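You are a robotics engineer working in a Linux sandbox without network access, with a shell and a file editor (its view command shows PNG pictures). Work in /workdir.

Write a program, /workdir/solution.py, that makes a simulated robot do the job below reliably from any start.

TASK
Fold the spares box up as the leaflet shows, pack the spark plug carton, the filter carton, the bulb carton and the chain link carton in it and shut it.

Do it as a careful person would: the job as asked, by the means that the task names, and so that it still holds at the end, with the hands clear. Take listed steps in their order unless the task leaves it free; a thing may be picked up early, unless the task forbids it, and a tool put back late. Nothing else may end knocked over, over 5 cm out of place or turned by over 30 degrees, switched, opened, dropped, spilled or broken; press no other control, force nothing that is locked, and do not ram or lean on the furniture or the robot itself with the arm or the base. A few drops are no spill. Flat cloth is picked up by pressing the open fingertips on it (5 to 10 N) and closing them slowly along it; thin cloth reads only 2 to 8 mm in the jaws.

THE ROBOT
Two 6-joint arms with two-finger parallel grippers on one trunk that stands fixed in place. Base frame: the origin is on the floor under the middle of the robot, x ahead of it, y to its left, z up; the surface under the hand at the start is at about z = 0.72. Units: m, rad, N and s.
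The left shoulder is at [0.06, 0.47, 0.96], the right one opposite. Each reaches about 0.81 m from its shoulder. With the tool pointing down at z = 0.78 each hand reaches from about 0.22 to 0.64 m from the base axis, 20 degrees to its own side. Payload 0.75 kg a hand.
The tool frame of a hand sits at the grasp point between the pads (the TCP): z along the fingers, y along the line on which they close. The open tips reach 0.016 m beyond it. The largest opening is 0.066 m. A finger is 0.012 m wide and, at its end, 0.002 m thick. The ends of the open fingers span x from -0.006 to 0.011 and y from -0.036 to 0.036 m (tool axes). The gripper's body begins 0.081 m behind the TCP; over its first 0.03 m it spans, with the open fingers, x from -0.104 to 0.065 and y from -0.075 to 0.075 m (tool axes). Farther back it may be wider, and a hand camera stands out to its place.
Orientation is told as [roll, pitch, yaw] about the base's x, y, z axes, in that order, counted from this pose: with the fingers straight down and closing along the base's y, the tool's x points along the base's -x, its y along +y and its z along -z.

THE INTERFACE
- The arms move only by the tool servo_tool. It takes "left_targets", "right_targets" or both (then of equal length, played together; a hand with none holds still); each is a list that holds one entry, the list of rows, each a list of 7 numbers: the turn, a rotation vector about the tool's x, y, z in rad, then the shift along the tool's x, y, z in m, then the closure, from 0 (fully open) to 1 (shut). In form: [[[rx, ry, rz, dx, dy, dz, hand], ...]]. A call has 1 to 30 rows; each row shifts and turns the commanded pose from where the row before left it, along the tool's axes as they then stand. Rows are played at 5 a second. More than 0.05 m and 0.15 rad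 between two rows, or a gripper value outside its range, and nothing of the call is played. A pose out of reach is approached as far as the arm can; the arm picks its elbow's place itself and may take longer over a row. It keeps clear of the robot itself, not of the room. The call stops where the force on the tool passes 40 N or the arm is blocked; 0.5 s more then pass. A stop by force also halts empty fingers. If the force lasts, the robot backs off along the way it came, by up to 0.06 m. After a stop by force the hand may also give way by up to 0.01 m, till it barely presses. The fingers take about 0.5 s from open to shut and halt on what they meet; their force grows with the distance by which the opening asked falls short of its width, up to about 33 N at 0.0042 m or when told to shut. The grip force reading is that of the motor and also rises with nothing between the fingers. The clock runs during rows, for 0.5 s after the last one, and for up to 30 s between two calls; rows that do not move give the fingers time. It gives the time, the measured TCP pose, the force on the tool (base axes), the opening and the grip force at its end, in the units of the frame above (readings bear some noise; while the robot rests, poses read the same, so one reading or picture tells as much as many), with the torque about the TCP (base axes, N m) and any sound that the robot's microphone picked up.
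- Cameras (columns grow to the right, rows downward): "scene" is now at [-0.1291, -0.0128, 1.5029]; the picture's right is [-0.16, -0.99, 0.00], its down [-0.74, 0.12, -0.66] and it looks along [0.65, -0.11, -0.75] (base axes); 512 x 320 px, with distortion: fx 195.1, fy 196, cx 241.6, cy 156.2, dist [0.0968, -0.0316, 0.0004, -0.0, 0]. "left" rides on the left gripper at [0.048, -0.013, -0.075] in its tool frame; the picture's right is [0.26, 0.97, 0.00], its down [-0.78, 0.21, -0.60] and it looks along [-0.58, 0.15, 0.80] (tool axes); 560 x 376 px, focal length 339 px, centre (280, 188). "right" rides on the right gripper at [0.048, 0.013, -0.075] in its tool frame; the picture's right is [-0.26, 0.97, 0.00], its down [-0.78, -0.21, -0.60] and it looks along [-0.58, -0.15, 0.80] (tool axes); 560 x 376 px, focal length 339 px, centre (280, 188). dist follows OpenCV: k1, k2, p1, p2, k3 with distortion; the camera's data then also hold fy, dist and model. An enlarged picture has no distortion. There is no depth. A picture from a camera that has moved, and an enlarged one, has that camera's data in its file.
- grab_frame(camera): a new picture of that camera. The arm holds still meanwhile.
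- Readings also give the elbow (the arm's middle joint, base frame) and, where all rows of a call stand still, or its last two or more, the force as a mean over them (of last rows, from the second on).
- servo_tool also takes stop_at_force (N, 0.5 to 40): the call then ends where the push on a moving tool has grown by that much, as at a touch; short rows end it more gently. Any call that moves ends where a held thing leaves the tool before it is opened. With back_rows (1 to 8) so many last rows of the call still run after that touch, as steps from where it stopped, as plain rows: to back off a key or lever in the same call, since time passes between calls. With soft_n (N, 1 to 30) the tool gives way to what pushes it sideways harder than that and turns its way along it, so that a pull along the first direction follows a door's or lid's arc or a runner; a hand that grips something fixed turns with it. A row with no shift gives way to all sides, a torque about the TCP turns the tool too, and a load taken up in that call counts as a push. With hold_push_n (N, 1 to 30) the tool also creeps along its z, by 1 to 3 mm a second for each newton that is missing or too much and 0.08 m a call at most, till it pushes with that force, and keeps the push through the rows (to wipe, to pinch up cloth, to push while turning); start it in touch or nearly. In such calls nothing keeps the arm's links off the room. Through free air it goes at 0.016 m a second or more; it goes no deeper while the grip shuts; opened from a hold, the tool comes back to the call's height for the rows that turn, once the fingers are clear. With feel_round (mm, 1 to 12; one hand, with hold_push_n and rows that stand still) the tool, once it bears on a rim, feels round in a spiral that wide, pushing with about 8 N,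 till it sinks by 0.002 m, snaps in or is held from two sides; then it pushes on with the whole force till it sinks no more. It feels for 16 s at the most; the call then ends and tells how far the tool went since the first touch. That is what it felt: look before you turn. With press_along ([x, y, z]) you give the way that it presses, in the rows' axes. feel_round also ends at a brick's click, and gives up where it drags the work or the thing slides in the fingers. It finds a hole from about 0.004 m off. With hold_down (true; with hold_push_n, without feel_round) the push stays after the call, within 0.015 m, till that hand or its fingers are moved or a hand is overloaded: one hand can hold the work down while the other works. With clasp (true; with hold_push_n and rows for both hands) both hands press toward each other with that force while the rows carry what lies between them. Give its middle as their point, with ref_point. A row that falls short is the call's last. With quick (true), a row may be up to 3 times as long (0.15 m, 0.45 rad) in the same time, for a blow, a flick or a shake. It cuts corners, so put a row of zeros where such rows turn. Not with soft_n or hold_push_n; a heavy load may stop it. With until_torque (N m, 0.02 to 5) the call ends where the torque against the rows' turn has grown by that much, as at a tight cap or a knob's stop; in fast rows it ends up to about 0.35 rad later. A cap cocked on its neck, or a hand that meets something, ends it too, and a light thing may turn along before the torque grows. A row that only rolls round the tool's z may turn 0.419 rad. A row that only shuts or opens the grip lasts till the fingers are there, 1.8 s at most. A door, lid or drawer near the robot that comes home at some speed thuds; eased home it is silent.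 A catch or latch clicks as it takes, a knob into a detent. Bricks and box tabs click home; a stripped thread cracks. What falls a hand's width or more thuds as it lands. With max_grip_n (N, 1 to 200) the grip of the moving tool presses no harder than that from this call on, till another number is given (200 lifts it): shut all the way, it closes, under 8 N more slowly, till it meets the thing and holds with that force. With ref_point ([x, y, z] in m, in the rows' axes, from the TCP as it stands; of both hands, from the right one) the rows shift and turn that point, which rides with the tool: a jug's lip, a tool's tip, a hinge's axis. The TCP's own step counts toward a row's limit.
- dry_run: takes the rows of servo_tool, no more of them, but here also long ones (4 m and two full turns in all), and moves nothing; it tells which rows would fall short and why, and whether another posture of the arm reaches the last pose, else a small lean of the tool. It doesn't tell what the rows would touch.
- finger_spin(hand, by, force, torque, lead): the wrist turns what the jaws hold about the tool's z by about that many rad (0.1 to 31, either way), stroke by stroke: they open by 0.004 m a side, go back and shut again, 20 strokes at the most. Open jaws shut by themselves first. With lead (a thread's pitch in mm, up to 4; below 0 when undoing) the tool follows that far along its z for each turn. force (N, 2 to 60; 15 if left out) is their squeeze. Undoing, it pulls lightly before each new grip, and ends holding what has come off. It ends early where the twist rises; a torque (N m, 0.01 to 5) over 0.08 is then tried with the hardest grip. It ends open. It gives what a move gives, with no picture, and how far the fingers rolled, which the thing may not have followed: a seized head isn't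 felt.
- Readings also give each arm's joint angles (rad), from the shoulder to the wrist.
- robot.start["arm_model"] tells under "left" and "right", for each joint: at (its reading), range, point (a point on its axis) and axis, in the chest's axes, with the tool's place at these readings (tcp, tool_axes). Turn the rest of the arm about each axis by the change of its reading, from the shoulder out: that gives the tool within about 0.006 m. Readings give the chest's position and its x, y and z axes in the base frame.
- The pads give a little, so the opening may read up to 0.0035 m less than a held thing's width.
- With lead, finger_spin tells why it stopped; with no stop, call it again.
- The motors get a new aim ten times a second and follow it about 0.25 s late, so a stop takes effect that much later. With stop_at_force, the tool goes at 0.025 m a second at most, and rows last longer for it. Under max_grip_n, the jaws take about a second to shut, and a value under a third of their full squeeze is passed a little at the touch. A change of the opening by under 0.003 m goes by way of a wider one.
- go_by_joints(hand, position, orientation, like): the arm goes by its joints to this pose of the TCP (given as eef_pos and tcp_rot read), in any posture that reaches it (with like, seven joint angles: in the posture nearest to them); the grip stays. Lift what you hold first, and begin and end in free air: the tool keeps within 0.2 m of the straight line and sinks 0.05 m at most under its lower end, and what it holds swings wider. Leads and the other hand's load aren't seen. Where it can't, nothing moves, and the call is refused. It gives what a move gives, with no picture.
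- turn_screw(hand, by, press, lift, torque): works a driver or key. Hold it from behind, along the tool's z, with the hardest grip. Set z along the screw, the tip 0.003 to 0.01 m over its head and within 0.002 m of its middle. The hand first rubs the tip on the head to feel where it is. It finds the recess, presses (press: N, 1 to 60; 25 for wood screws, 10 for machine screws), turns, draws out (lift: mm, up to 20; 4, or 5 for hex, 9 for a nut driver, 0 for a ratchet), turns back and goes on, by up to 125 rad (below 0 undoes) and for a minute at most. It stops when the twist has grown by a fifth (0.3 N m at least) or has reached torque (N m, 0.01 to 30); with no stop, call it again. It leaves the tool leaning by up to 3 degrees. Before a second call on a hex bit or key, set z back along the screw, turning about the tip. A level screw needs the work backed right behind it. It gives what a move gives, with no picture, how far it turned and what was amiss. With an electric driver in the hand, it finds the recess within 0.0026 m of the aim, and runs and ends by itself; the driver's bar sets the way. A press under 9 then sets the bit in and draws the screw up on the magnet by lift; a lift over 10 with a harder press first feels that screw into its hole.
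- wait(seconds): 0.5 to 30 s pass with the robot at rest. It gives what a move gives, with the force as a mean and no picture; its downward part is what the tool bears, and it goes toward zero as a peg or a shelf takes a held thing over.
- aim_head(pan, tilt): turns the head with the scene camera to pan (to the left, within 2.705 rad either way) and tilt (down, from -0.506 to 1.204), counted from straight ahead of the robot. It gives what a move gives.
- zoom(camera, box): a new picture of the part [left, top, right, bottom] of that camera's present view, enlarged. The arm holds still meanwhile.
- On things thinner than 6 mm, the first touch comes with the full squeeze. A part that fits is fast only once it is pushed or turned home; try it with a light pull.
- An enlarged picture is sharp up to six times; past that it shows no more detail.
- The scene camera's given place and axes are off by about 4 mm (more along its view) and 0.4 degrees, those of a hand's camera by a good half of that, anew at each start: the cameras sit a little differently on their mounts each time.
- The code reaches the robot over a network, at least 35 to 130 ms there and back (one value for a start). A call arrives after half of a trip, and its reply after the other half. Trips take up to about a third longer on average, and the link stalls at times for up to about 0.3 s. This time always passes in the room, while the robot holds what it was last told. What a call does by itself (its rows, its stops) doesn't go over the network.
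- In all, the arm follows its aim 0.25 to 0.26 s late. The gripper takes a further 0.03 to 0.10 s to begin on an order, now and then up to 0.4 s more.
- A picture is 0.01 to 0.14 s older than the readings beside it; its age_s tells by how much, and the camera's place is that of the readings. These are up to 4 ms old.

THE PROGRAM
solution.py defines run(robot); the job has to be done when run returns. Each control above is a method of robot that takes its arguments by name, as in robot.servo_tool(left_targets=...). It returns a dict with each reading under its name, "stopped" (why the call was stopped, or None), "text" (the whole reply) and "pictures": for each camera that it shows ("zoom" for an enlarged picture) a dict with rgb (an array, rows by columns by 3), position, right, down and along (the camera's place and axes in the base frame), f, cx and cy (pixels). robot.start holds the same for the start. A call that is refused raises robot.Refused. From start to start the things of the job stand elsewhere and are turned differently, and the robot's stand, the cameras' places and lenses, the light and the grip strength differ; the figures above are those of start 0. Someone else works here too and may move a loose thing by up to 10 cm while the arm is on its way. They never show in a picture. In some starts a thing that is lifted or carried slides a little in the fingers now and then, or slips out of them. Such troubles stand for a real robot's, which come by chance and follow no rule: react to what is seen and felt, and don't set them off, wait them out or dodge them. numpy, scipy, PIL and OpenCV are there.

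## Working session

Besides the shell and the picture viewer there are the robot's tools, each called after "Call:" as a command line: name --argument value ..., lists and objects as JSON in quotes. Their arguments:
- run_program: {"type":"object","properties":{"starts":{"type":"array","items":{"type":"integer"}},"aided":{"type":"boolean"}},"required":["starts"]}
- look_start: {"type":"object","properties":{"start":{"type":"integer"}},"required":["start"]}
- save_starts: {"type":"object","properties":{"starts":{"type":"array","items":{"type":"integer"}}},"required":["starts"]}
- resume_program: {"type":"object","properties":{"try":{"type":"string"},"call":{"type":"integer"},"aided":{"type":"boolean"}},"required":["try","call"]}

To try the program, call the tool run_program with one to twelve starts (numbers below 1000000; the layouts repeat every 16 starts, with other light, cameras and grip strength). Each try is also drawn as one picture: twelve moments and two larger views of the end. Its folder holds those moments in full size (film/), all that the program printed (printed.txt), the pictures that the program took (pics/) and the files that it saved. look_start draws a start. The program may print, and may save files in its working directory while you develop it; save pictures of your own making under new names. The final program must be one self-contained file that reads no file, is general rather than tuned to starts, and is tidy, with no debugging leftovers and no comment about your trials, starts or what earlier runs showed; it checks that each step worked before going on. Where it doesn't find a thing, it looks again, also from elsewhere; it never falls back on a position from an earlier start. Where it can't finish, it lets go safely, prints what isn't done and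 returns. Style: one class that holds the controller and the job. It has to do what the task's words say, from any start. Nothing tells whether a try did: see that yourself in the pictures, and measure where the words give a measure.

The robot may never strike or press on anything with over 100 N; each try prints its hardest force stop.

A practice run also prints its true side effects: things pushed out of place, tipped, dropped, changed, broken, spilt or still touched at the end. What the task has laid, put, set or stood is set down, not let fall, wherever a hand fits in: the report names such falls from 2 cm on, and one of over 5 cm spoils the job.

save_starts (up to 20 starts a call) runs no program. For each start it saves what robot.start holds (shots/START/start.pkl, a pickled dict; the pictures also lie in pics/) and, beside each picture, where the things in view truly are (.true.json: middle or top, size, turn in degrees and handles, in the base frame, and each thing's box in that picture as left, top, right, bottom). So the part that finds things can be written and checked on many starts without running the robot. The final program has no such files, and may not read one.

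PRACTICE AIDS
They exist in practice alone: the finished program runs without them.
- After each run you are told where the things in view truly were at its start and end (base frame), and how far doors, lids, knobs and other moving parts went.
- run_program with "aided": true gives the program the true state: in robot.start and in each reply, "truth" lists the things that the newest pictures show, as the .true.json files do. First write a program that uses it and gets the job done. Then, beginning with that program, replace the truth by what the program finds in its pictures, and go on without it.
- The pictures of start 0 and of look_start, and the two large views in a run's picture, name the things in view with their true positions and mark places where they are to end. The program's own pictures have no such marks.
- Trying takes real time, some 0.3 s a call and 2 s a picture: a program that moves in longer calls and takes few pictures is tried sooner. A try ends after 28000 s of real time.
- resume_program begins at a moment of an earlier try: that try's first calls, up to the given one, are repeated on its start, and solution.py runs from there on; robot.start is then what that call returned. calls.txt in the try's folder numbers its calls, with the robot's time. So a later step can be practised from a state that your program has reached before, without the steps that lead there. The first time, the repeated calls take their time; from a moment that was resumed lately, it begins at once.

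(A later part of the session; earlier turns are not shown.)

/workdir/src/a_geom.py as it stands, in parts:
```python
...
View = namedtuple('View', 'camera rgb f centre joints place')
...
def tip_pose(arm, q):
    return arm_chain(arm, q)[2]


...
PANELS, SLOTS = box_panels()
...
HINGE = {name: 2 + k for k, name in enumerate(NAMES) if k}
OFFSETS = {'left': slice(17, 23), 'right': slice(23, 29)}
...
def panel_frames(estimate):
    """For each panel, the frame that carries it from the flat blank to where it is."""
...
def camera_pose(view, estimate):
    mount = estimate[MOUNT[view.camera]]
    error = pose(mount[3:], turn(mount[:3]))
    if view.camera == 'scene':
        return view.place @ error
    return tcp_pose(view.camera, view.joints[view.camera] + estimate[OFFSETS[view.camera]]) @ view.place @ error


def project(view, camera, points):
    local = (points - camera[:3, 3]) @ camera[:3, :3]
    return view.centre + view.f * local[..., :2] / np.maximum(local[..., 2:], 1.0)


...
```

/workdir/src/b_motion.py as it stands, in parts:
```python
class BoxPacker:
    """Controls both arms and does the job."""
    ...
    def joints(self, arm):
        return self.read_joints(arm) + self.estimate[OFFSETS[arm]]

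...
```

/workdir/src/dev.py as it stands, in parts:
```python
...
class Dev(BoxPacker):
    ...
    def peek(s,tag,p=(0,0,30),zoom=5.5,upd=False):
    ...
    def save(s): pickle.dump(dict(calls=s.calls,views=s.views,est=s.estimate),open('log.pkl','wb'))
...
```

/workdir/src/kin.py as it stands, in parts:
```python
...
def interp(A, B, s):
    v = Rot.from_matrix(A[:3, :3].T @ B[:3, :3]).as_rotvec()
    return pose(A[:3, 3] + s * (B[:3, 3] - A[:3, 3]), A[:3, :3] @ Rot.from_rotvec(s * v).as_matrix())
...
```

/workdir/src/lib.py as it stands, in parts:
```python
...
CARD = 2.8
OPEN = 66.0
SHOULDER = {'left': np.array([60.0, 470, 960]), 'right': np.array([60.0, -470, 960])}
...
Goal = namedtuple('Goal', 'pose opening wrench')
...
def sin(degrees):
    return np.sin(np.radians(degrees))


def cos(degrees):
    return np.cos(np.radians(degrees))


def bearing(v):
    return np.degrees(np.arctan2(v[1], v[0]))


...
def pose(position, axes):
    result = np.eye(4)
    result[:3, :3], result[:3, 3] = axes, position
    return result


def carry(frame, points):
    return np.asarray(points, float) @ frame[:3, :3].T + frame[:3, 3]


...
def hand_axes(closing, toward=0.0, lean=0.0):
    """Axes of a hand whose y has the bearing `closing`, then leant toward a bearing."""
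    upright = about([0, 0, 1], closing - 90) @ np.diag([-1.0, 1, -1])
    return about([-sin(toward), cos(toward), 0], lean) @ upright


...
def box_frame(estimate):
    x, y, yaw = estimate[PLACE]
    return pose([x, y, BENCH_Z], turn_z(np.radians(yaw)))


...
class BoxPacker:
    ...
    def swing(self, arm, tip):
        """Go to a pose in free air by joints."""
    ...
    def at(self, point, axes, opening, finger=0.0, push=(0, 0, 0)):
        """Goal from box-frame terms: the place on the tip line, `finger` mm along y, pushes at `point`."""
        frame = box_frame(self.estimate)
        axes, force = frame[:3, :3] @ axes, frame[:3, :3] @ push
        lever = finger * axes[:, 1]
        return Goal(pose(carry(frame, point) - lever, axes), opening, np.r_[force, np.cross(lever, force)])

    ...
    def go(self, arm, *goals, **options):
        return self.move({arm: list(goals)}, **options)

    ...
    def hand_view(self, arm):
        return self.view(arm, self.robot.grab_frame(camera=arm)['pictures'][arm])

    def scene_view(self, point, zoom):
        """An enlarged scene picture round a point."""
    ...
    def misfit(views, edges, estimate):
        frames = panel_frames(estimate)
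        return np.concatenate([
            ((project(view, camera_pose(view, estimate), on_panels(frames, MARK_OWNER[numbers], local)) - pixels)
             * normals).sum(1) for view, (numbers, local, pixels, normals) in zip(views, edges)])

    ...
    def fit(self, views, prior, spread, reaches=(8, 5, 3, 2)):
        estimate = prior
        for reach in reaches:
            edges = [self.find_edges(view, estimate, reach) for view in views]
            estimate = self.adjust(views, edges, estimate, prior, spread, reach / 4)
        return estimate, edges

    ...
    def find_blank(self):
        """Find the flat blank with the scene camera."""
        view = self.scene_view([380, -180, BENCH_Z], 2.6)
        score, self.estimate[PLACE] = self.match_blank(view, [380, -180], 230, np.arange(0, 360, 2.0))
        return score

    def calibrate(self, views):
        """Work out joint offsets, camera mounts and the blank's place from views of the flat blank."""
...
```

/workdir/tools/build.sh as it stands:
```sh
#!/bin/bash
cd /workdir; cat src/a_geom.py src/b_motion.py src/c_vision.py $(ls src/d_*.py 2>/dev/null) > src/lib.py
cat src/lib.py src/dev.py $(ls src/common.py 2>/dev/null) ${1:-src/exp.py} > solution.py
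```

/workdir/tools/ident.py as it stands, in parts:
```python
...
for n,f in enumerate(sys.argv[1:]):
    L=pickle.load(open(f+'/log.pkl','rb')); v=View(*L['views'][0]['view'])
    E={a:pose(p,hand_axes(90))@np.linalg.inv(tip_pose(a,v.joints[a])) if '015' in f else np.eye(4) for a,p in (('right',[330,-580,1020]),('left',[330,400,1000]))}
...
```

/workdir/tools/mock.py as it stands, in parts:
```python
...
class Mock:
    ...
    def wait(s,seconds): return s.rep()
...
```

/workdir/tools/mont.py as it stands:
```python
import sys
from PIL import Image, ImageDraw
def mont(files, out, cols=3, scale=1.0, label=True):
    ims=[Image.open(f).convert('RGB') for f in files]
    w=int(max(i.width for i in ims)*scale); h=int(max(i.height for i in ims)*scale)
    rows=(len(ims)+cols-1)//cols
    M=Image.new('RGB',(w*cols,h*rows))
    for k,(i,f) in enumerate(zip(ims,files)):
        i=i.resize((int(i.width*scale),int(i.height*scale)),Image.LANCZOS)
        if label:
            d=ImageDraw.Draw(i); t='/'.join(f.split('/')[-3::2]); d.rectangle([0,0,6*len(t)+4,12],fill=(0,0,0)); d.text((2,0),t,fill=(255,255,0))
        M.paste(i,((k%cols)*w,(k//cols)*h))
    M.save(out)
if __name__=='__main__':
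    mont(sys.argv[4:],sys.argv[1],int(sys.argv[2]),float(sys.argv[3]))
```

Call:
run_program --starts '[14]' --aided true

```text
start 14: the program ran to its end; ended at 81 s after 51 calls; force stops 0; side effects: none; picture: runs/016_start14/film.png
truly, at the start (base frame, m): spares box middle [0.36, -0.146, 0.721], turned 157.0 degrees; spark plug carton middle [0.498, 0.109, 0.731], turned 107.0 degrees; spares box inside top [0.359, -0.147, 0.723], turned 157.0 degrees; filter carton middle [0.634, 0.281, 0.731], turned -87.0 degrees; bulb carton middle [0.584, 0.138, 0.73], turned 163.0 degrees; chain link carton middle [0.641, 0.173, 0.729], turned 169.0 degrees; spares box front wall middle [0.397, -0.057, 0.721], turned to -0.0 degrees (shut 90.0, open 0.0); spares box right front ear middle [0.296, -0.013, 0.721], turned to -0.0 degrees (shut 90.0, open 0.0); spares box wall top middle [0.407, -0.032, 0.721], turned to -0.0 degrees (shut 90.0, open 0.0); spares box right side middle [0.258, -0.103, 0.721], turned to 0.0 degrees (shut 90.0, open 0.0); spares box inner wall middle [0.418, -0.007, 0.721], turned to 0.0 degrees (shut 90.0, open 0.0); spares box left front ear middle [0.499, -0.099, 0.721], turned to -0.0 degrees (shut 90.0, open 0.0); spares box back wall middle [0.323, -0.234, 0.721], turned to -0.0 degrees (shut 90.0, open 0.0); spares box left side middle [0.462, -0.188, 0.721], turned to 0.0 degrees (shut 90.0, open 0.0); spares box right back ear middle [0.221, -0.191, 0.721], turned to 0.0 degrees (shut 90.0, open 0.0); spares box left back ear middle [0.425, -0.276, 0.721], turned to 0.0 degrees (shut 90.0, open 0.0)
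truly, at the end (base frame, m): spares box middle [0.361, -0.15, 0.721], turned 156.0 degrees; spark plug carton middle [0.498, 0.109, 0.731], turned 107.0 degrees; spares box inside top [0.361, -0.151, 0.723], turned 156.0 degrees; filter carton middle [0.634, 0.281, 0.731], turned -87.0 degrees; bulb carton middle [0.584, 0.138, 0.73], turned 163.0 degrees; chain link carton middle [0.641, 0.173, 0.729], turned 169.0 degrees; spares box right side middle [0.261, -0.106, 0.729], turned to 18.1 degrees (shut 90.0, open 0.0); spares box right front ear middle [0.3, -0.017, 0.729], turned to 0.3 degrees (shut 90.0, open 0.0); spares box right back ear middle [0.223, -0.193, 0.729], turned to 0.3 degrees (shut 90.0, open 0.0); spares box front wall middle [0.4, -0.062, 0.722], turned to 0.6 degrees (shut 90.0, open 0.0); spares box back wall middle [0.323, -0.237, 0.722], turned to 0.0 degrees (shut 90.0, open 0.0); spares box wall top middle [0.411, -0.037, 0.722], turned to -0.1 degrees (shut 90.0, open 0.0); spares box inner wall middle [0.422, -0.012, 0.722], turned to -0.1 degrees (shut 90.0, open 0.0); spares box right lid wing middle [0.194, -0.283, 0.722], turned to 0.0 degrees (shut 90.0, open 0.0); spares box lid middle [0.287, -0.32, 0.722], turned to -0.0 degrees (shut 90.0, open 0.0); spares box left side middle [0.463, -0.194, 0.722], turned to 0.9 degrees (shut 90.0, open 0.0)
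truly, parts that move: spares box front wall turns from 90 (shut) to 0 (open) degrees: -0 at the start, -0 to 0.7 on the way, 0.6 at the end; spares box right front ear turns from 90 (shut) to 0 (open) degrees: -0 at the start, -0 to 0.4 on the way, 0.3 at the end; spares box wall top turns from 90 (shut) to 0 (open) degrees: -0 at the start, -0.1 to -0 on the way, -0.1 at the end; spares box right side turns from 90 (shut) to 0 (open) degrees: 0 at the start, 0 to 45.3 on the way, 18.1 at the end; spares box inner wall turns from 90 (shut) to 0 (open) degrees: 0 at the start, -0.1 to 0 on the way, -0.1 at the end; spares box left front ear turns from 90 (shut) to 0 (open) degrees: -0 at the start, -0 to 0.5 on the way, 0.4 at the end; spares box back wall turns from 90 (shut) to 0 (open) degrees: -0 at the start, -0 to 0.1 on the way, 0 at the end; spares box left side turns from 90 (shut) to 0 (open) degrees: 0 at the start, 0 to 8.2 on the way, 0.9 at the end
score 0.4551163419671015 [ 357. -158.  158.]
place [ 364.4 -146.3  157.2] [0.36, -0.146, 0.721] 157.0 [(310, 0.13), (211, 0.31), (207, 0.23), (203, 0.23), (145, 0.22), (120, 0.23), (243, 0.14), (171, 0.18), (205, 0.16)]
left [ 0.4 -0.2 -0.2 -1.7 -0.9 -0.1] [0. 0. 0.] [ 1.  -2.1  1.2]
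right [-0.1 -0.1  0.2  0.4 -1.2 -0.4] [0.  0.2 0.2] [1.3 1.1 0.2]
# 23 start moved [0. 0. 0.] tilt 0 
    25 r err [-1.8 -0.3 -0.4] rot [-0.1  0.   0.1] F [ 0.4  1.4 12.8] w 66.0 g 0
    26 r err [-3.2 -0.4  0.1] rot [-0.4  0.6  0.1] F [-3.3 -3.5  4.4] w 54.1 g 4
# 27 closed moved [0. 0. 0.] tilt 0 ls=1
    29 r err [-4.6  0.4 -0.9] rot [-0.1 -0.  -0.4] F [-4.8 -5.6  3.7] w 46.0 g 8
# 30 up 10 moved [3.2 0.2 0. ] tilt 0 ls=8
    31 r err [ 0.6  3.3 -5.7] rot [ 0.3 -0.7 -0.2] F [-2.3 -4.   0.4] w 28.3 g 0
# 32 up 30 moved [ 1.5  1.7 -1. ] tilt 0 
    33 r err [  4.8   6.  -14.2] rot [ 0.5 -1.9 -0.5] F [-1.  -0.5  3.1] w 0.0 g 15
# 34 up 55 moved [ 0.5  1.3 -1. ] tilt 0 
    36 r err [-2.2  1.9 -1.7] rot [ 0.4 -0.1 -0.2] F [-0.7  0.5 -3.1] w 66.0 g 0
# 37 released moved [ 7.6 -0.1  0. ] tilt 0 ls=1
    39 r err [-1.9  0.9 -1. ] rot [ 0.2  0.2 -0.5] F [-0.6  0.3 16.2] w 66.0 g 0
    40 r err [ 0.7  1.2 -1.1] rot [ 0.2 -0.2 -0.3] F [ 0.3  3.8 19.8] w 53.1 g 14
# 41 closed moved [-2.2  0.1 -1. ] tilt 0 fw=1 ls=1 rs=2
    43 r err [ 3.6  0.6 -0.9] rot [ 0.3 -0.1  0.6] F [ 3.   4.5 14.4] w 41.6 g 20
# 44 up 10 moved [-4.5  0.3 -1. ] tilt 0 fw=1 ls=1 rs=11
    45 r err [ 3.9  0.7 -2.6] rot [0.4 0.1 0.7] F [ 3.9  5.3 15.1] w 41.6 g 19
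# 46 up 30 moved [-5.4 -0.1 -1. ] tilt 0 fw=1 ls=1 rs=26
    47 r err [ 6.   1.2 -3.2] rot [0.6 0.4 1.2] F [ 6.8  9.7 21.2] w 41.4 g 19
# 48 up 55 moved [-5.4 -0.1 -1. ] tilt 0 fw=1 ls=1 rs=45
    50 r err [ 0.6 -1.1  0.6] rot [-0.3  0.   0.4] F [-0.1 -0.7 -3.4] w 66.0 g 0
# 51 released moved [-10.1   3.4  -1. ] tilt 0 fw=1 ls=1 rs=18
```

```bash
cd /workdir && cat > tools/last.sh <<'EOF'
#!/bin/bash
# usage: last.sh FROM TO [cols] [scale] [run dir] -> montage of pictures of calls FROM..TO in tmp/m.png
cd /workdir; R=${5:-$(ls -d runs/* | sort -V | tail -1)}; echo $R; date
python3 tools/mont.py tmp/m.png ${3:-3} ${4:-1} $(ls $R/pics/*.png | sort -V | awk -F/ -v a=$1 -v b=$2 '{n=$NF+0; if(n>=a&&n<=b)print}')
EOF
tools/last.sh 24 99 4 0.8
```

```text
runs/016_start14
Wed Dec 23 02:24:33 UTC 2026
```

View /workdir/tmp/m.png

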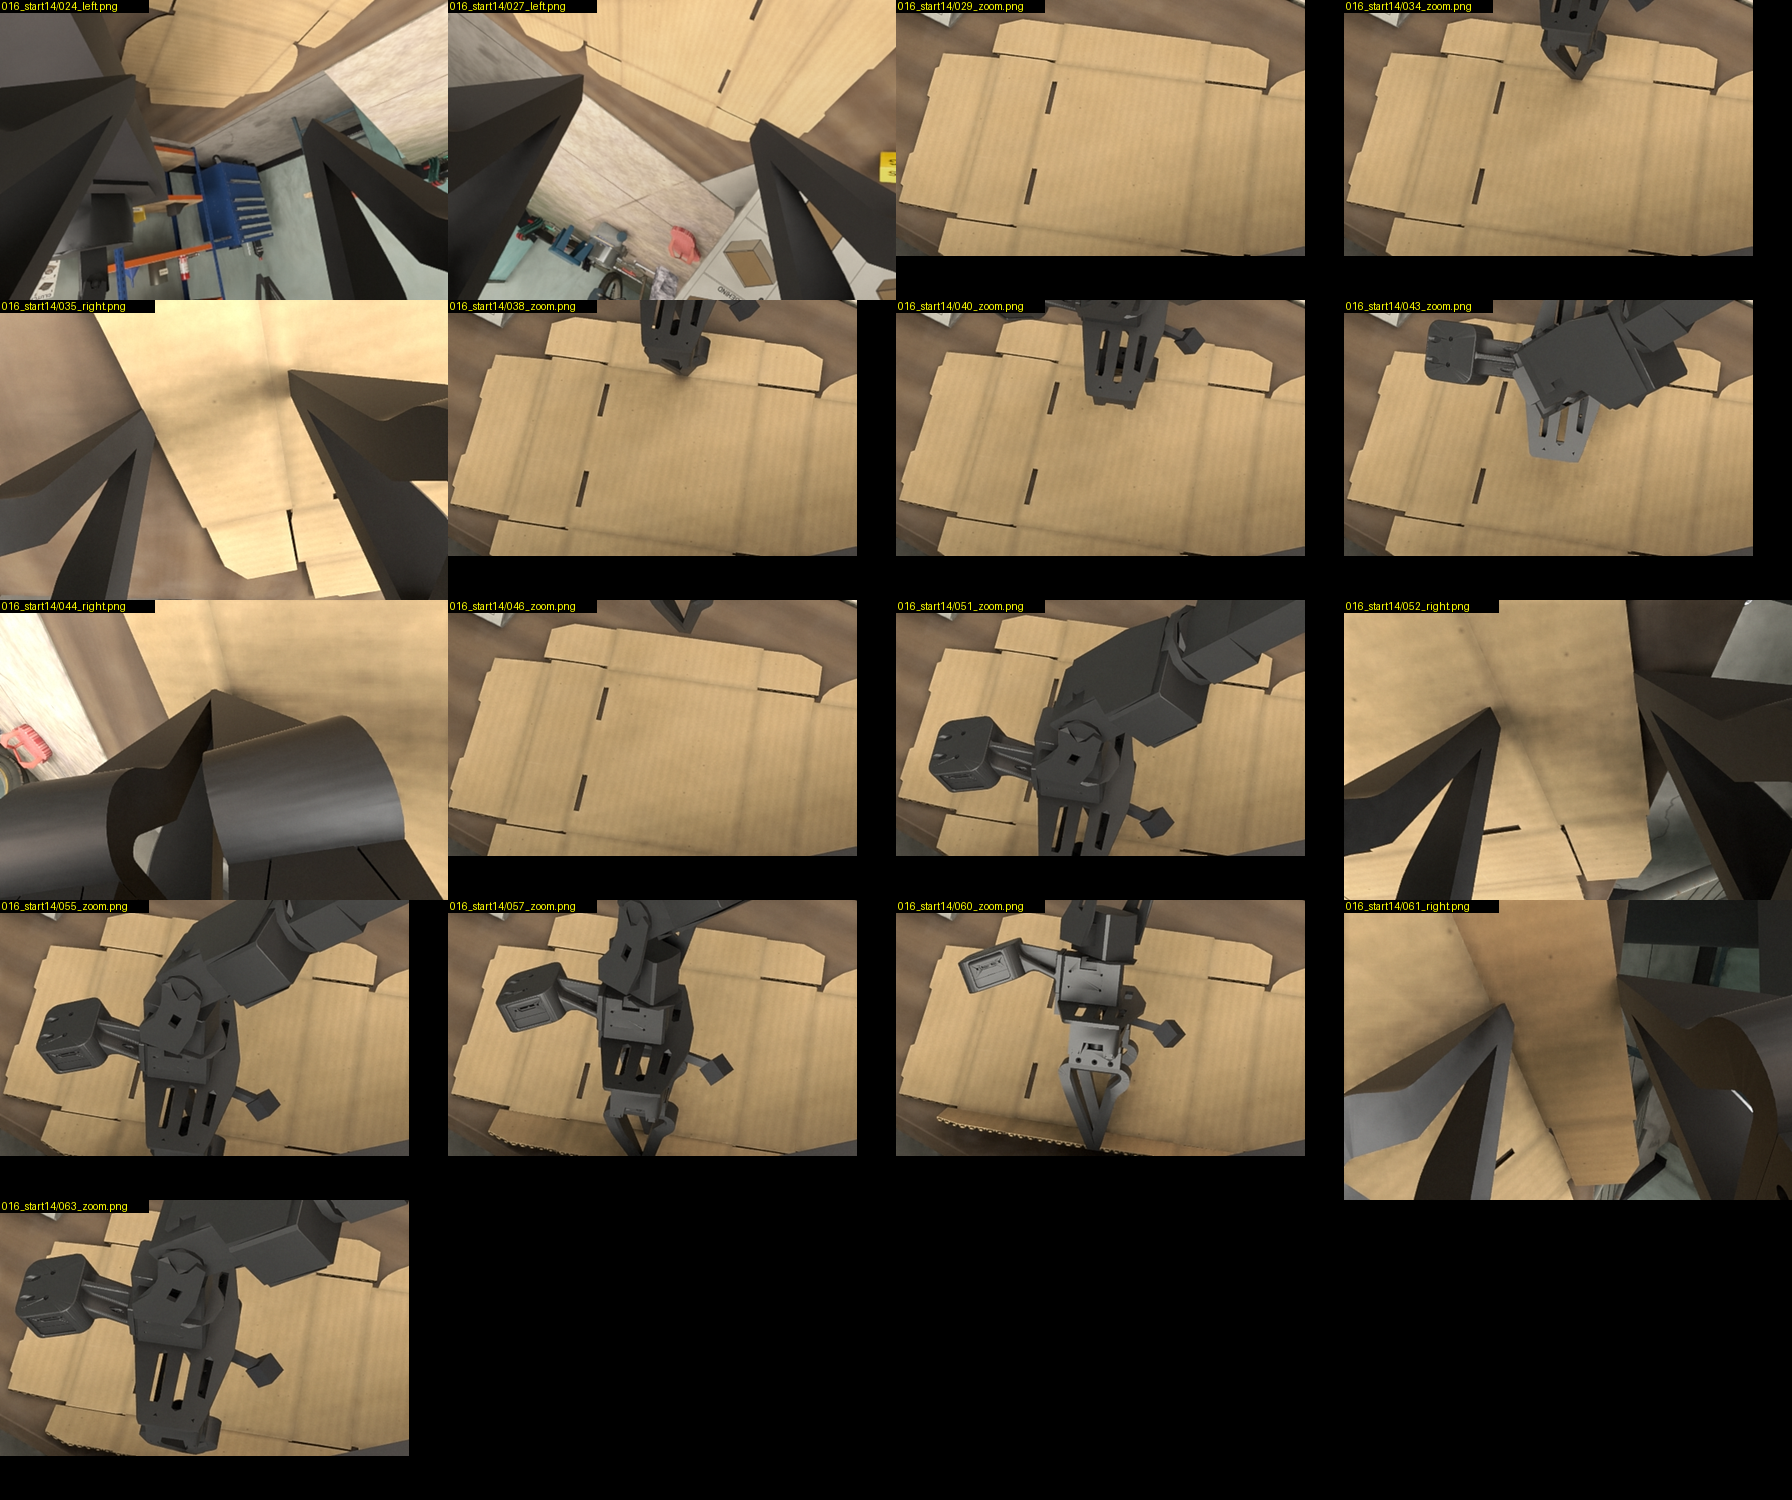

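```bash
cd /workdir && cat > tools/show.py <<'EOF'
"""show.py FROM TO [cols] [scale] [run] : montage of logged views with call numbers FROM..TO (or a comma list as FROM, TO=0)"""
import sys,pickle,glob; sys.path.insert(0,'src')
from lib import *
from PIL import Image
a=sys.argv[1:]+[None]*3; R=glob.glob('runs/'+a[4]+'*')[0] if a[4] else sorted(glob.glob('runs/*'))[-1]; cols=int(a[2] or 3); sc=float(a[3] or .8)
L=pickle.load(open(R+'/log.pkl','rb'))['views']
pick=[int(k) for k in a[0].split(',')] if a[1]=='0' else range(int(a[0]),int(a[1])+1)
W,H=int(512*sc),int(320*sc); out=[]
for e in L:
    if e['n'] in pick:
        im=cv2.resize(e['view'][1],(W,H),interpolation=cv2.INTER_AREA if sc<1 else cv2.INTER_CUBIC); t='%d %s'%(e['n'],e['tag'])
        cv2.putText(im,t,(3,14),0,.5,(0,0,0),3); cv2.putText(im,t,(3,14),0,.5,(255,255,0),1); out.append(im)
out+=[0*out[0]]*(-len(out)%cols)
Image.fromarray(np.vstack([np.hstack(out[i:i+cols]) for i in range(0,len(out),cols)])).save('tmp/m.png'); print(R)
EOF
cat > src/common.py <<'EOF'
def G(p,R,w=OPEN,F=(0,0,0)): return Goal(pose(p,R),w,np.r_[F,0,0,0])
def survey(x,left=True):
    x.loud=False
    x.swing('left',pose([330,400,1000],hand_axes(90))); x.swing('right',pose([330,-580,1020],hand_axes(90)))
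    sc=x.find_blank(); B=box_frame(x.estimate); x.tag='cal'
    V=[x.scene_view(carry(B,[0,30,0]),4.5)]
    b=bearing(B[:3,3]-SHOULDER['left'])
    if left:
        for r,db,cl,ln in ((470,0,90,0),(520,8,50,10),(500,-8,130,5)):
            p=SHOULDER['left']+[r*cos(b+db),r*sin(b+db),-70]
            x.go('left',G(p,hand_axes(b+cl,b+180,ln)),rest=1,speed=220); V.append(x.hand_view('left'))
        x.go('left',G([330,400,1000],hand_axes(90)),speed=220)
    for p,cl,tw,ln in (((0,20,170),0,90,10),((-20,30,150),50,180,20),((0,60,170),90,0,0),((40,30,150),130,0,20),((0,20,170),180,90,10)):
        try:
            x.go('right',x.at(p,hand_axes(cl-90,tw,ln),OPEN),rest=1,speed=220); V.append(x.hand_view('right'))
        except Trouble as e: print(e)
    E=x.calibrate(V); e=x.estimate
    print('place',e[:3],[round(float(np.median(abs(x.misfit([v],[k],e)))),2) for v,k in zip(V,E)])
    x.loud=True
def ang(x,n): return x.robot.truth.get('spares box '+n,{'now':30})['now']
SN={1:'right',-1:'left'}
EOF
cat > src/exp.py <<'EOF'
def pinch(x,s,d,th,F,up=0,w=None,dz=0,y=0,bite=1.5):
    L=47.6; a,b=d+L*cos(th),L*sin(th); r=np.hypot(a,b); g=np.sqrt(r*r-up*up); tilt=bearing([a,b])-bearing([g,up])-2
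    R=hand_axes(0,90+90*s,tilt); g=g-bite if w is None else w
    return x.at([s*(86.6-d),y,CARD+dz],R,g,-s*g/2,(0,0,-F))
def experiment(x):
    survey(x,False); x.peek('start')
    for s,F in ((-1,22),(1,22)):
        x.loud=False; x.go('right',pinch(x,s,16,0,0,w=66,dz=90),pinch(x,s,16,0,0,w=66,dz=20)); x.loud=True
        x.go('right',pinch(x,s,16,0,0,w=66),pinch(x,s,16,0,F,w=66),speed=30,rest=1)
        x.go('right',pinch(x,s,14,0,F),rest=2)
        x.go('right',*[pinch(x,s,np.interp(t,[0,20,55],[14,10,9]),t,F) for t in np.linspace(0,55,8)[1:]],speed=25); x.peek('up')
        g=x.goal['right']; g=g._replace(opening=66,wrench=0*g.wrench)
        x.go('right',g,g._replace(pose=pose([0,0,25],np.eye(3))@g.pose@pose([0,0,-25],np.eye(3))),pinch(x,s,14,0,0,w=66,dz=70),speed=80); x.peek('released',upd=True)
        t0=ang(x,SN[s]+' side'); up=47.6*sin(t0); d=62-47.6*cos(t0)
        if t0<10 and x.reply['text']: continue
        x.go('right',pinch(x,s,d,t0,0,up,w=66,dz=20),pinch(x,s,d,t0,0,up,w=66),pinch(x,s,d,t0,F,up,w=66),speed=50)
        x.go('right',*[pinch(x,s,d-2,t,F,up+max(0,t-65)*.5) for t in np.linspace(t0,100,9)],speed=40); x.peek('second')
        g=x.goal['right']; g=g._replace(wrench=0*g.wrench)
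        x.go('right',g,g._replace(pose=pose([0,0,50],np.eye(3))@g.pose@pose([0,0,-25],np.eye(3))),pinch(x,s,14,0,0,w=66,dz=70),speed=80); x.peek('released',upd=True)
        for ln in ((25,48) if s<0 else (48,)):
            R=lambda l: hand_axes(0,90+90*s,l); c=np.array([s*86.6,0,1.4]); P=lambda l,r: c+[-s*r*sin(l),0,r*cos(l)]
            x.loud=False; x.go('right',x.at(P(0,60)+[s*10,0,0],R(0),66),x.at(P(0,8)+[s*10,0,0],R(0),66),x.at(P(-20,10),R(-20),0),speed=80,rest=2); x.loud=True
            x.go('right',x.at(P(ln,10),R(ln),0,0,(0,0,-6)),speed=45,rest=1); x.peek('roll %d'%ln)
            x.loud=False; x.go('right',x.at(P(ln-20,10),R(ln-20),0),x.at(P(0,12),R(0),66),x.at(P(0,80),R(0),66),speed=80); x.peek('released',upd=True)
    x.robot.wait(seconds=20); x.peek('later')
EOF
tools/build.sh; python3 tools/mock.py 14
```

```text
t 93.2 []
left [-0.43, -0.24, 1.56, 0.0, 1.33, -0.42] [-0.25, 0.28, 1.98, 0.0, 1.4, -0.25]
right [-0.38, -0.27, 1.12, -1.39, 0.69, -2.01] [1.21, 1.03, 2.07, 0.86, 1.63, 1.13]
```

Call:
run_program --starts '[14]' --aided true

```text
start 14: the program ran to its end; ended at 73 s after 31 calls; force stops 0; side effects: none; picture: runs/017_start14/film.png
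truly, at the start (base frame, m): spares box middle [0.36, -0.146, 0.721], turned 157.0 degrees; spark plug carton middle [0.498, 0.109, 0.731], turned 107.0 degrees; spares box inside top [0.359, -0.147, 0.723], turned 157.0 degrees; filter carton middle [0.634, 0.281, 0.731], turned -87.0 degrees; bulb carton middle [0.584, 0.138, 0.73], turned 163.0 degrees; chain link carton middle [0.641, 0.173, 0.729], turned 169.0 degrees; spares box front wall middle [0.397, -0.057, 0.721], turned to -0.0 degrees (shut 90.0, open 0.0); spares box right front ear middle [0.296, -0.013, 0.721], turned to -0.0 degrees (shut 90.0, open 0.0); spares box wall top middle [0.407, -0.032, 0.721], turned to -0.0 degrees (shut 90.0, open 0.0); spares box right side middle [0.258, -0.103, 0.721], turned to 0.0 degrees (shut 90.0, open 0.0); spares box inner wall middle [0.418, -0.007, 0.721], turned to 0.0 degrees (shut 90.0, open 0.0); spares box left front ear middle [0.499, -0.099, 0.721], turned to -0.0 degrees (shut 90.0, open 0.0); spares box back wall middle [0.323, -0.234, 0.721], turned to -0.0 degrees (shut 90.0, open 0.0); spares box left side middle [0.462, -0.188, 0.721], turned to 0.0 degrees (shut 90.0, open 0.0); spares box right back ear middle [0.221, -0.191, 0.721], turned to 0.0 degrees (shut 90.0, open 0.0); spares box left back ear middle [0.425, -0.276, 0.721], turned to 0.0 degrees (shut 90.0, open 0.0)
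truly, at the end (base frame, m): spares box middle [0.359, -0.145, 0.721], turned 157.0 degrees; spark plug carton middle [0.498, 0.109, 0.731], turned 107.0 degrees; spares box inside top [0.359, -0.146, 0.723], turned 157.0 degrees; filter carton middle [0.634, 0.281, 0.731], turned -87.0 degrees; bulb carton middle [0.584, 0.138, 0.73], turned 163.0 degrees; chain link carton middle [0.641, 0.173, 0.729], turned 169.0 degrees; spares box right side middle [0.257, -0.102, 0.722], turned to 0.6 degrees (shut 90.0, open 0.0); spares box right front ear middle [0.295, -0.012, 0.722], turned to 0.0 degrees (shut 90.0, open 0.0); spares box right back ear middle [0.221, -0.189, 0.722], turned to 0.2 degrees (shut 90.0, open 0.0); spares box front wall middle [0.396, -0.056, 0.722], turned to 0.0 degrees (shut 90.0, open 0.0); spares box back wall middle [0.322, -0.233, 0.722], turned to 0.1 degrees (shut 90.0, open 0.0); spares box wall top middle [0.407, -0.031, 0.722], turned to -0.0 degrees (shut 90.0, open 0.0); spares box inner wall middle [0.418, -0.006, 0.722], turned to -0.0 degrees (shut 90.0, open 0.0); spares box right lid wing middle [0.194, -0.28, 0.722], turned to 0.0 degrees (shut 90.0, open 0.0); spares box left side middle [0.461, -0.187, 0.722], turned to 0.1 degrees (shut 90.0, open 0.0); spares box lid middle [0.287, -0.316, 0.722], turned to -0.1 degrees (shut 90.0, open 0.0)
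truly, parts that move: spares box front wall turns from 90 (shut) to 0 (open) degrees: -0 at the start, -0 to -0 on the way, 0 at the end; spares box right front ear turns from 90 (shut) to 0 (open) degrees: -0 at the start, -0 to -0 on the way, 0 at the end; spares box wall top turns from 90 (shut) to 0 (open) degrees: -0 at the start, -0 to -0 on the way, -0 at the end; spares box right side turns from 90 (shut) to 0 (open) degrees: 0 at the start, 0 to 0.6 on the way, 0.6 at the end; spares box inner wall turns from 90 (shut) to 0 (open) degrees: 0 at the start, 0 to 0 on the way, -0 at the end; spares box left front ear turns from 90 (shut) to 0 (open) degrees: -0 at the start, -0 to -0 on the way, 0 at the end; spares box back wall turns from 90 (shut) to 0 (open) degrees: -0 at the start, -0 to 0.1 on the way, 0.1 at the end; spares box left side turns from 90 (shut) to 0 (open) degrees: 0 at the start, 0 to 0.1 on the way, 0.1 at the end
place [ 361.3 -146.2  157. ] [0.14, 0.29, 0.2, 0.2, 0.22, 0.34]
# 15 start moved [0. 0. 0.] tilt 0 
    17 r err [-0.7  0.1 -2.3] rot [-0.1  0.   0.1] F [ 2.7  1.7 13.6] w 66.0 g 0
    18 r err [-0.4  0.3 -2.8] rot [ 0.  -0.1  0.2] F [-1.7 -3.  12.5] w 63.0 g 10
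    19 r err [ 1.9  1.2 -2.4] rot [-0.  -0.7 -0.1] F [ 0.8  4.2 19. ] w 49.5 g 0
# 20 up moved [-1.3  0.5  0. ] tilt 0 
    21 r err [-2.2 -0.7  1. ] rot [-0.3  0.4  0. ] F [4.3 6.9 1.8] w 65.8 g 0
# 22 released moved [-1.3  0.5  0. ] tilt 0 
    24 r err [ 0.7  1.9 -2.8] rot [ 0.5  0.  -0.2] F [-0.8  2.8 13.9] w 66.0 g 0
    25 r err [ 0.3  2.1 -2.7] rot [ 0.5 -0.  -0.4] F [ 1.   3.7 12.8] w 61.9 g 6
    26 r err [-2.   0.9 -1.6] rot [0.2 0.8 0.3] F [ 4.   8.4 21.9] w 52.7 g 0
# 27 up moved [ 2.6 -1.1  0. ] tilt 0 rs=1
    28 r err [ 0.9 -1.5 -1.2] rot [-0.  -0.2 -0.1] F [-0.8 -7.7 -3.3] w 65.8 g 0
# 29 released moved [ 2.6 -1.1  0. ] tilt 0 rs=1
# 31 later moved [0. 0. 0.] tilt 0 rs=1
```

```bash
cd /workdir && python3 tools/show.py 16 199 4 0.7
```

```text
runs/017_start14
```

View /workdir/tmp/m.png

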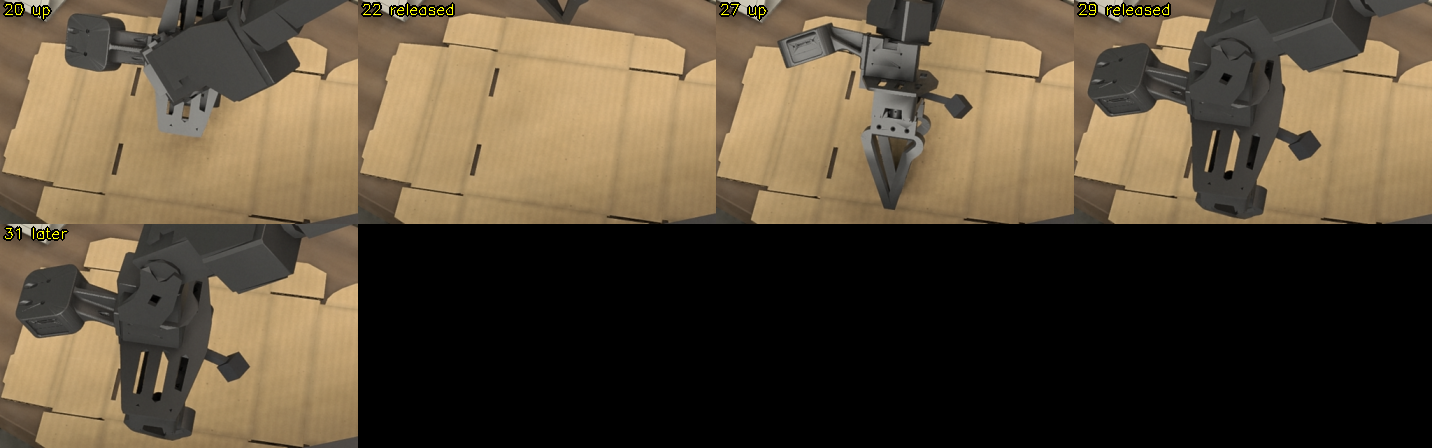

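```bash
cd /workdir && cat > tools/ov.py <<'EOF'
import sys,pickle,glob; sys.path.insert(0,'src'); sys.path.insert(0,'tools')
from mock import *
from PIL import Image
np.set_printoptions(precision=1, suppress=True, linewidth=200)
def load(run):
    L=pickle.load(open(glob.glob('runs/'+run+'*')[0]+'/log.pkl','rb'))
    for e in L['views']: v=View(*e['view']); e['view']=v._replace(rgb=v.rgb.astype('f'))
    return L
def draw(v,est,sc=2,w=None):
    im=cv2.resize(v.rgb.astype('uint8'),None,fx=sc,fy=sc,interpolation=cv2.INTER_CUBIC); C=camera_pose(v,est)
    px=lambda P:np.clip((project(v,C,P)+.5)*sc*16-8,-1e6,1e6).astype(np.int32)
    for F,p in zip(panel_frames(est),PANELS.values()):
        for a,b in zip(p.outline,np.roll(p.outline,1,0)):
            P=carry(F,np.linspace(a,b,12)+[0,0,1.4]); P=P[(P-C[:3,3])@C[:3,2]>10]
            if len(P)>1: cv2.polylines(im,[px(P)],False,(0,80,255),1,cv2.LINE_AA,4)
    for a in (w or {}):
        T=tip_pose(a,v.joints[a]+est[OFFSETS[a]])
        for s in (1,-1): cv2.polylines(im,[px(carry(T,[[-5,s*w[a]/2,0],[5,s*w[a]/2,0],[5,s*(w[a]/2+2),0],[-5,s*(w[a]/2+2),0]]))],True,(0,255,0),1,cv2.LINE_AA,4)
    return im
EOF
python3 - <<'EOF'
import sys; sys.path.insert(0,'tools')
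from ov import *
L=load('016'); x=BoxPacker(Mock(14)); out=[]
for e in L['views']:
    if e['n'] in (28,42,49):
        v=e['view']; sp=np.zeros(47); sp[:3]=[5,5,2]; est=e['est'].copy()
        if e['n']==49: est[HINGE['side',1]]=45; sp[HINGE['side',1]]=1; est[:2]+=box_frame(est)[:2,0]*-5.4
        f,_=x.fit([v],est,sp,(14,8,5,3)); T=np.linalg.inv(box_frame(f))@tip_pose('right',v.joints['right']+f[OFFSETS['right']]); w=e['w']['right']
        print(f[:3]-e['est'][:3],w,carry(T,[[0,w/2,0],[0,-w/2,0]])); out.append(draw(v,f,2,{'right':w})[100:400,250:900])
Image.fromarray(np.hstack(out)).save('tmp/m.png')
EOF
```

```text
[ 0.3  0.7 -0. ] 54.1 [[ -79.5    0.4    2.5]
 [-133.6    0.3    1.2]]
[ 1.9 -2.6 -0.5] 53.1 [[133.4   0.5  -0.2]
 [ 80.3   0.3   1.4]]
[ 4.6 -4.3 -0.5] 41.4 [[121.5   0.2  32. ]
 [ 90.3  -0.4   4.8]]
```

View /workdir/tmp/m.png

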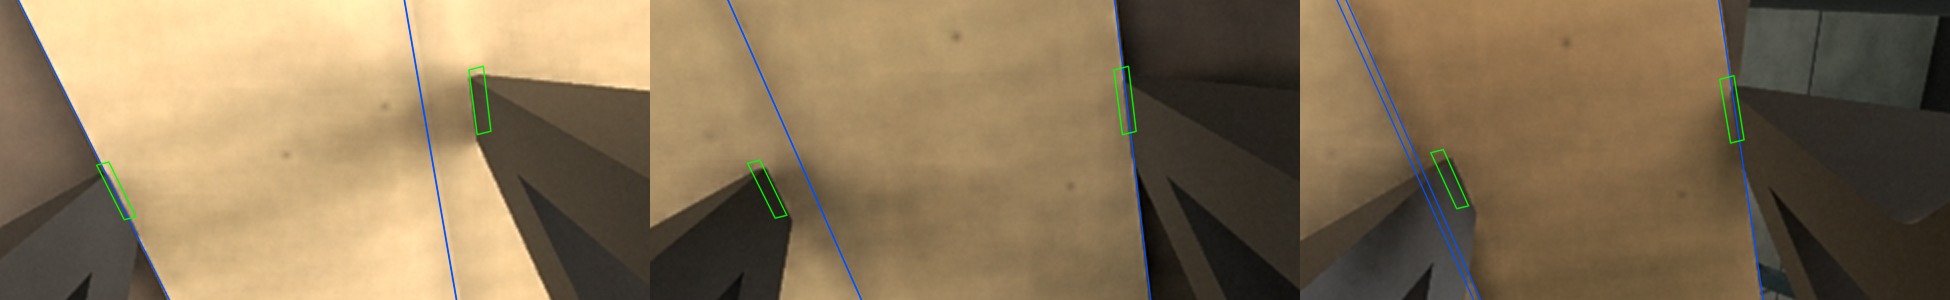

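```bash
cd /workdir && cat > src/exp.py <<'EOF'
def P(x,s,xi,g,tilt,F,w,dz=0,y=0):
    return x.at([s*xi,y,CARD+dz-1.5],hand_axes(0,90+90*s,tilt),w,-s*g/2,(0,0,-F))
def experiment(x):
    survey(x,False); x.peek('start')
    for s,F,Gp,w,y,t0 in ((-1,26,20,34,0,-2),(-1,26,200,34,20,-2),(-1,16,20,34,-20,-2),(-1,26,12,34,40,-4),(1,26,200,34,0,-2),(1,16,20,34,20,-4),(1,26,20,34,-20,0)):
        x.loud=False; x.go('right',P(x,s,72,66,t0,0,66,20,y)); x.loud=True
        x.go('right',P(x,s,72,66,t0,0,66,0,y),P(x,s,72,66,t0,F,66,0,y),speed=40)
        x.go('right',P(x,s,84,42,t0,F,w,0,y),rest=8,max_grip_n=Gp)
        x.go('right',P(x,s,84,42,14,F,w,0,y),speed=30,rest=3); x.peek('s%d F%d G%d t%d'%(s,F,Gp,t0))
        x.loud=False; x.go('right',P(x,s,72,66,14,0,66,2,y),P(x,s,72,66,t0,0,66,40,y)); x.peek('rel',upd=True)
EOF
tools/build.sh; python3 tools/mock.py 14
```

```text
t 82.60000000000001 []
left [-0.43, -0.24, 1.56, 0.0, 1.33, -0.42] [-0.25, 0.28, 1.98, 0.0, 1.4, -0.25]
right [-0.38, -0.27, 1.12, -0.42, 0.63, -2.01] [1.1, 0.87, 2.07, 0.35, 1.57, 1.13]
```

Call:
run_program --starts '[14]' --aided true

```text
start 14: the program ran to its end; ended at 94 s after 64 calls; force stops 0; side effects: none; picture: runs/018_start14/film.png
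truly, at the start (base frame, m): spares box middle [0.36, -0.146, 0.721], turned 157.0 degrees; spark plug carton middle [0.498, 0.109, 0.731], turned 107.0 degrees; spares box inside top [0.359, -0.147, 0.723], turned 157.0 degrees; filter carton middle [0.634, 0.281, 0.731], turned -87.0 degrees; bulb carton middle [0.584, 0.138, 0.73], turned 163.0 degrees; chain link carton middle [0.641, 0.173, 0.729], turned 169.0 degrees; spares box front wall middle [0.397, -0.057, 0.721], turned to -0.0 degrees (shut 90.0, open 0.0); spares box right front ear middle [0.296, -0.013, 0.721], turned to -0.0 degrees (shut 90.0, open 0.0); spares box wall top middle [0.407, -0.032, 0.721], turned to -0.0 degrees (shut 90.0, open 0.0); spares box right side middle [0.258, -0.103, 0.721], turned to 0.0 degrees (shut 90.0, open 0.0); spares box inner wall middle [0.418, -0.007, 0.721], turned to 0.0 degrees (shut 90.0, open 0.0); spares box left front ear middle [0.499, -0.099, 0.721], turned to -0.0 degrees (shut 90.0, open 0.0); spares box back wall middle [0.323, -0.234, 0.721], turned to -0.0 degrees (shut 90.0, open 0.0); spares box left side middle [0.462, -0.188, 0.721], turned to 0.0 degrees (shut 90.0, open 0.0); spares box right back ear middle [0.221, -0.191, 0.721], turned to 0.0 degrees (shut 90.0, open 0.0); spares box left back ear middle [0.425, -0.276, 0.721], turned to 0.0 degrees (shut 90.0, open 0.0)
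truly, at the end (base frame, m): spares box middle [0.291, -0.13, 0.721], turned 158.0 degrees; spark plug carton middle [0.498, 0.109, 0.731], turned 107.0 degrees; spares box inside top [0.29, -0.132, 0.723], turned 158.0 degrees; filter carton middle [0.634, 0.281, 0.731], turned -87.0 degrees; bulb carton middle [0.584, 0.138, 0.73], turned 163.0 degrees; chain link carton middle [0.641, 0.173, 0.729], turned 169.0 degrees; spares box right side middle [0.188, -0.089, 0.722], turned to 0.3 degrees (shut 90.0, open 0.0); spares box front wall middle [0.326, -0.041, 0.722], turned to 0.2 degrees (shut 90.0, open 0.0); spares box right front ear middle [0.224, 0.001, 0.722], turned to 0.2 degrees (shut 90.0, open 0.0); spares box wall top middle [0.336, -0.016, 0.722], turned to -0.0 degrees (shut 90.0, open 0.0); spares box inner wall middle [0.346, 0.01, 0.722], turned to -0.1 degrees (shut 90.0, open 0.0); spares box back wall middle [0.255, -0.219, 0.721], turned to 0.0 degrees (shut 90.0, open 0.0); spares box left side middle [0.393, -0.171, 0.724], turned to 6.4 degrees (shut 90.0, open 0.0); spares box left front ear middle [0.429, -0.08, 0.724], turned to 0.5 degrees (shut 90.0, open 0.0); spares box left back ear middle [0.358, -0.259, 0.724], turned to 0.6 degrees (shut 90.0, open 0.0); spares box lid middle [0.222, -0.303, 0.722], turned to 0.0 degrees (shut 90.0, open 0.0)
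truly, parts that move: spares box front wall turns from 90 (shut) to 0 (open) degrees: -0 at the start, -0 to 0.8 on the way, 0.2 at the end; spares box right front ear turns from 90 (shut) to 0 (open) degrees: -0 at the start, -0 to 0.2 on the way, 0.2 at the end; spares box wall top turns from 90 (shut) to 0 (open) degrees: -0 at the start, -0 to -0 on the way, -0 at the end; spares box right side turns from 90 (shut) to 0 (open) degrees: 0 at the start, 0 to 0.3 on the way, 0.3 at the end; spares box inner wall turns from 90 (shut) to 0 (open) degrees: 0 at the start, -0.1 to 0 on the way, -0.1 at the end; spares box left front ear turns from 90 (shut) to 0 (open) degrees: -0 at the start, -0 to 0.6 on the way, 0.5 at the end; spares box back wall turns from 90 (shut) to 0 (open) degrees: -0 at the start, -0 to 0.2 on the way, 0 at the end; spares box left side turns from 90 (shut) to 0 (open) degrees: 0 at the start, 0 to 23.3 on the way, 6.4 at the end
0.19]
# 15 start moved [0. 0. 0.] tilt 0 
    17 r err [-1.7 -1.9  1. ] rot [-0.3  0.3 -0.2] F [-0.3 -1.9 19.6] w 66.0 g 0
    18 r err [-4.6 -1.1  0.8] rot [-0.3  0.3 -0.3] F [ 0.7  0.4 16. ] w 43.0 g 13
    19 r err [-4.8  1.3  0.3] rot [-0.4  0.1 -0.7] F [-4.7 -6.3  8.8] w 34.0 g 0
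# 20 s-1 F26 G20 t-2 moved [5. 1. 0.] tilt 0 fw=1
# 22 rel moved [20.   4.2  1. ] tilt 0 
    24 r err [ 0.3  1.1 -0.2] rot [ 0.2 -0.1  0.2] F [ 2.5  3.3 23.4] w 66.0 g 0
    25 r err [-3.2 -0.5  1.2] rot [-0.2  0.5  0.1] F [ 1.5  3.5 19.7] w 39.8 g 20
    26 r err [-3.3 -0.2  3.4] rot [-0.6 -0.1 -0.2] F [-3.4 -3.1 12.4] w 39.1 g 17
# 27 s-1 F26 G200 t-2 moved [5.4 0.  0. ] tilt 0 fw=1 lbe=1 lfe=1 ls=20
# 29 rel moved [21.3  3.2  0. ] tilt 0 lbe=1 lfe=1 ls=4
    31 r err [-0.3 -3.9  1.1] rot [-0.5  0.4  0.1] F [ 1.5  2.9 11.6] w 65.8 g 0
    32 r err [-2.  -3.1  0.4] rot [-0.6  0.5 -0. ] F [-0.1 -0.5 10.4] w 44.9 g 19
    33 r err [-1.8 -1.9  2.7] rot [-0.8 -0.  -0.4] F [-3.2 -5.1  7.8] w 38.4 g 16
# 34 s-1 F16 G20 t-2 moved [5.6 2.3 0. ] tilt 0 lbe=1 ls=23
# 36 rel moved [16.5  4.5  1. ] tilt 0 lbe=1 ls=5
    38 r err [0.8 1.2 2.6] rot [ 0.2 -0.   0.1] F [ 5.4  5.4 28.6] w 64.4 g 0
    39 r err [-7.6  1.2  1.2] rot [-0.2  0.9  0.1] F [-1.5  1.3 14.4] w 45.3 g 10
    40 r err [-6.3  1.7  1.6] rot [-0.3  0.2 -1. ] F [-4.2 -3.5  9.9] w 45.1 g 10
# 41 s-1 F26 G12 t-4 moved [-1.5 -1.7 -1. ] tilt 0 lbe=1 ls=22
# 43 rel moved [12.1 -0.7 -1. ] tilt 0 lbe=1 ls=6
    45 r err [-52.    8.5  24.8] rot [-0.2 -1.4  0.1] F [-0.2  4.2  2.7] w 66.0 g 0
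    46 r err [-52.6   9.2  24.6] rot [ 0.1 -1.2 -0. ] F [-0.4  4.6  0.5] w 34.3 g 0
    47 r err [-52.8   6.6  24.3] rot [-0.2 -0.8  1.1] F [2.1 5.5 2.4] w 34.3 g 0
# 48 s1 F26 G200 t-2 moved [0. 0. 0.] tilt 0 lbe=1 ls=6
# 50 rel moved [0. 0. 0.] tilt 0 lbe=1 ls=6
    52 r err [-53.8  -3.7  58.8] rot [-1.8 -1.4  0.6] F [-0.8 -2.9  0.4] w 66.0 g 0
    53 r err [-53.8  -3.8  59. ] rot [-1.8 -1.4  0.3] F [-0.6 -3.3 -2.8] w 33.8 g 0
    54 r err [-53.6  -4.9  60.3] rot [-1.8 -1.   1.4] F [1.9 4.8 1.4] w 33.8 g 0
# 55 s1 F16 G20 t-4 moved [0. 0. 0.] tilt 0 lbe=1 ls=6
# 57 rel moved [0. 0. 0.] tilt 0 lbe=1 ls=6
    59 r err [-51.8  -2.7  57.2] rot [-1.5 -1.3  1.1] F [ 0.6 -0.9  2.4] w 65.8 g 0
    60 r err [-52.6  -0.9  55.4] rot [-1.1 -1.3  1.2] F [0.4 1.1 1.2] w 33.8 g 0
    61 r err [-53.4  -0.7  55.5] rot [-1.1 -1.   1.1] F [0.7 4.4 1.1] w 33.8 g 0
# 62 s1 F26 G20 t0 moved [0. 0. 0.] tilt 0 lbe=1 ls=6
# 64 rel moved [0. 0. 0.] tilt 0 lbe=1 ls=6
```

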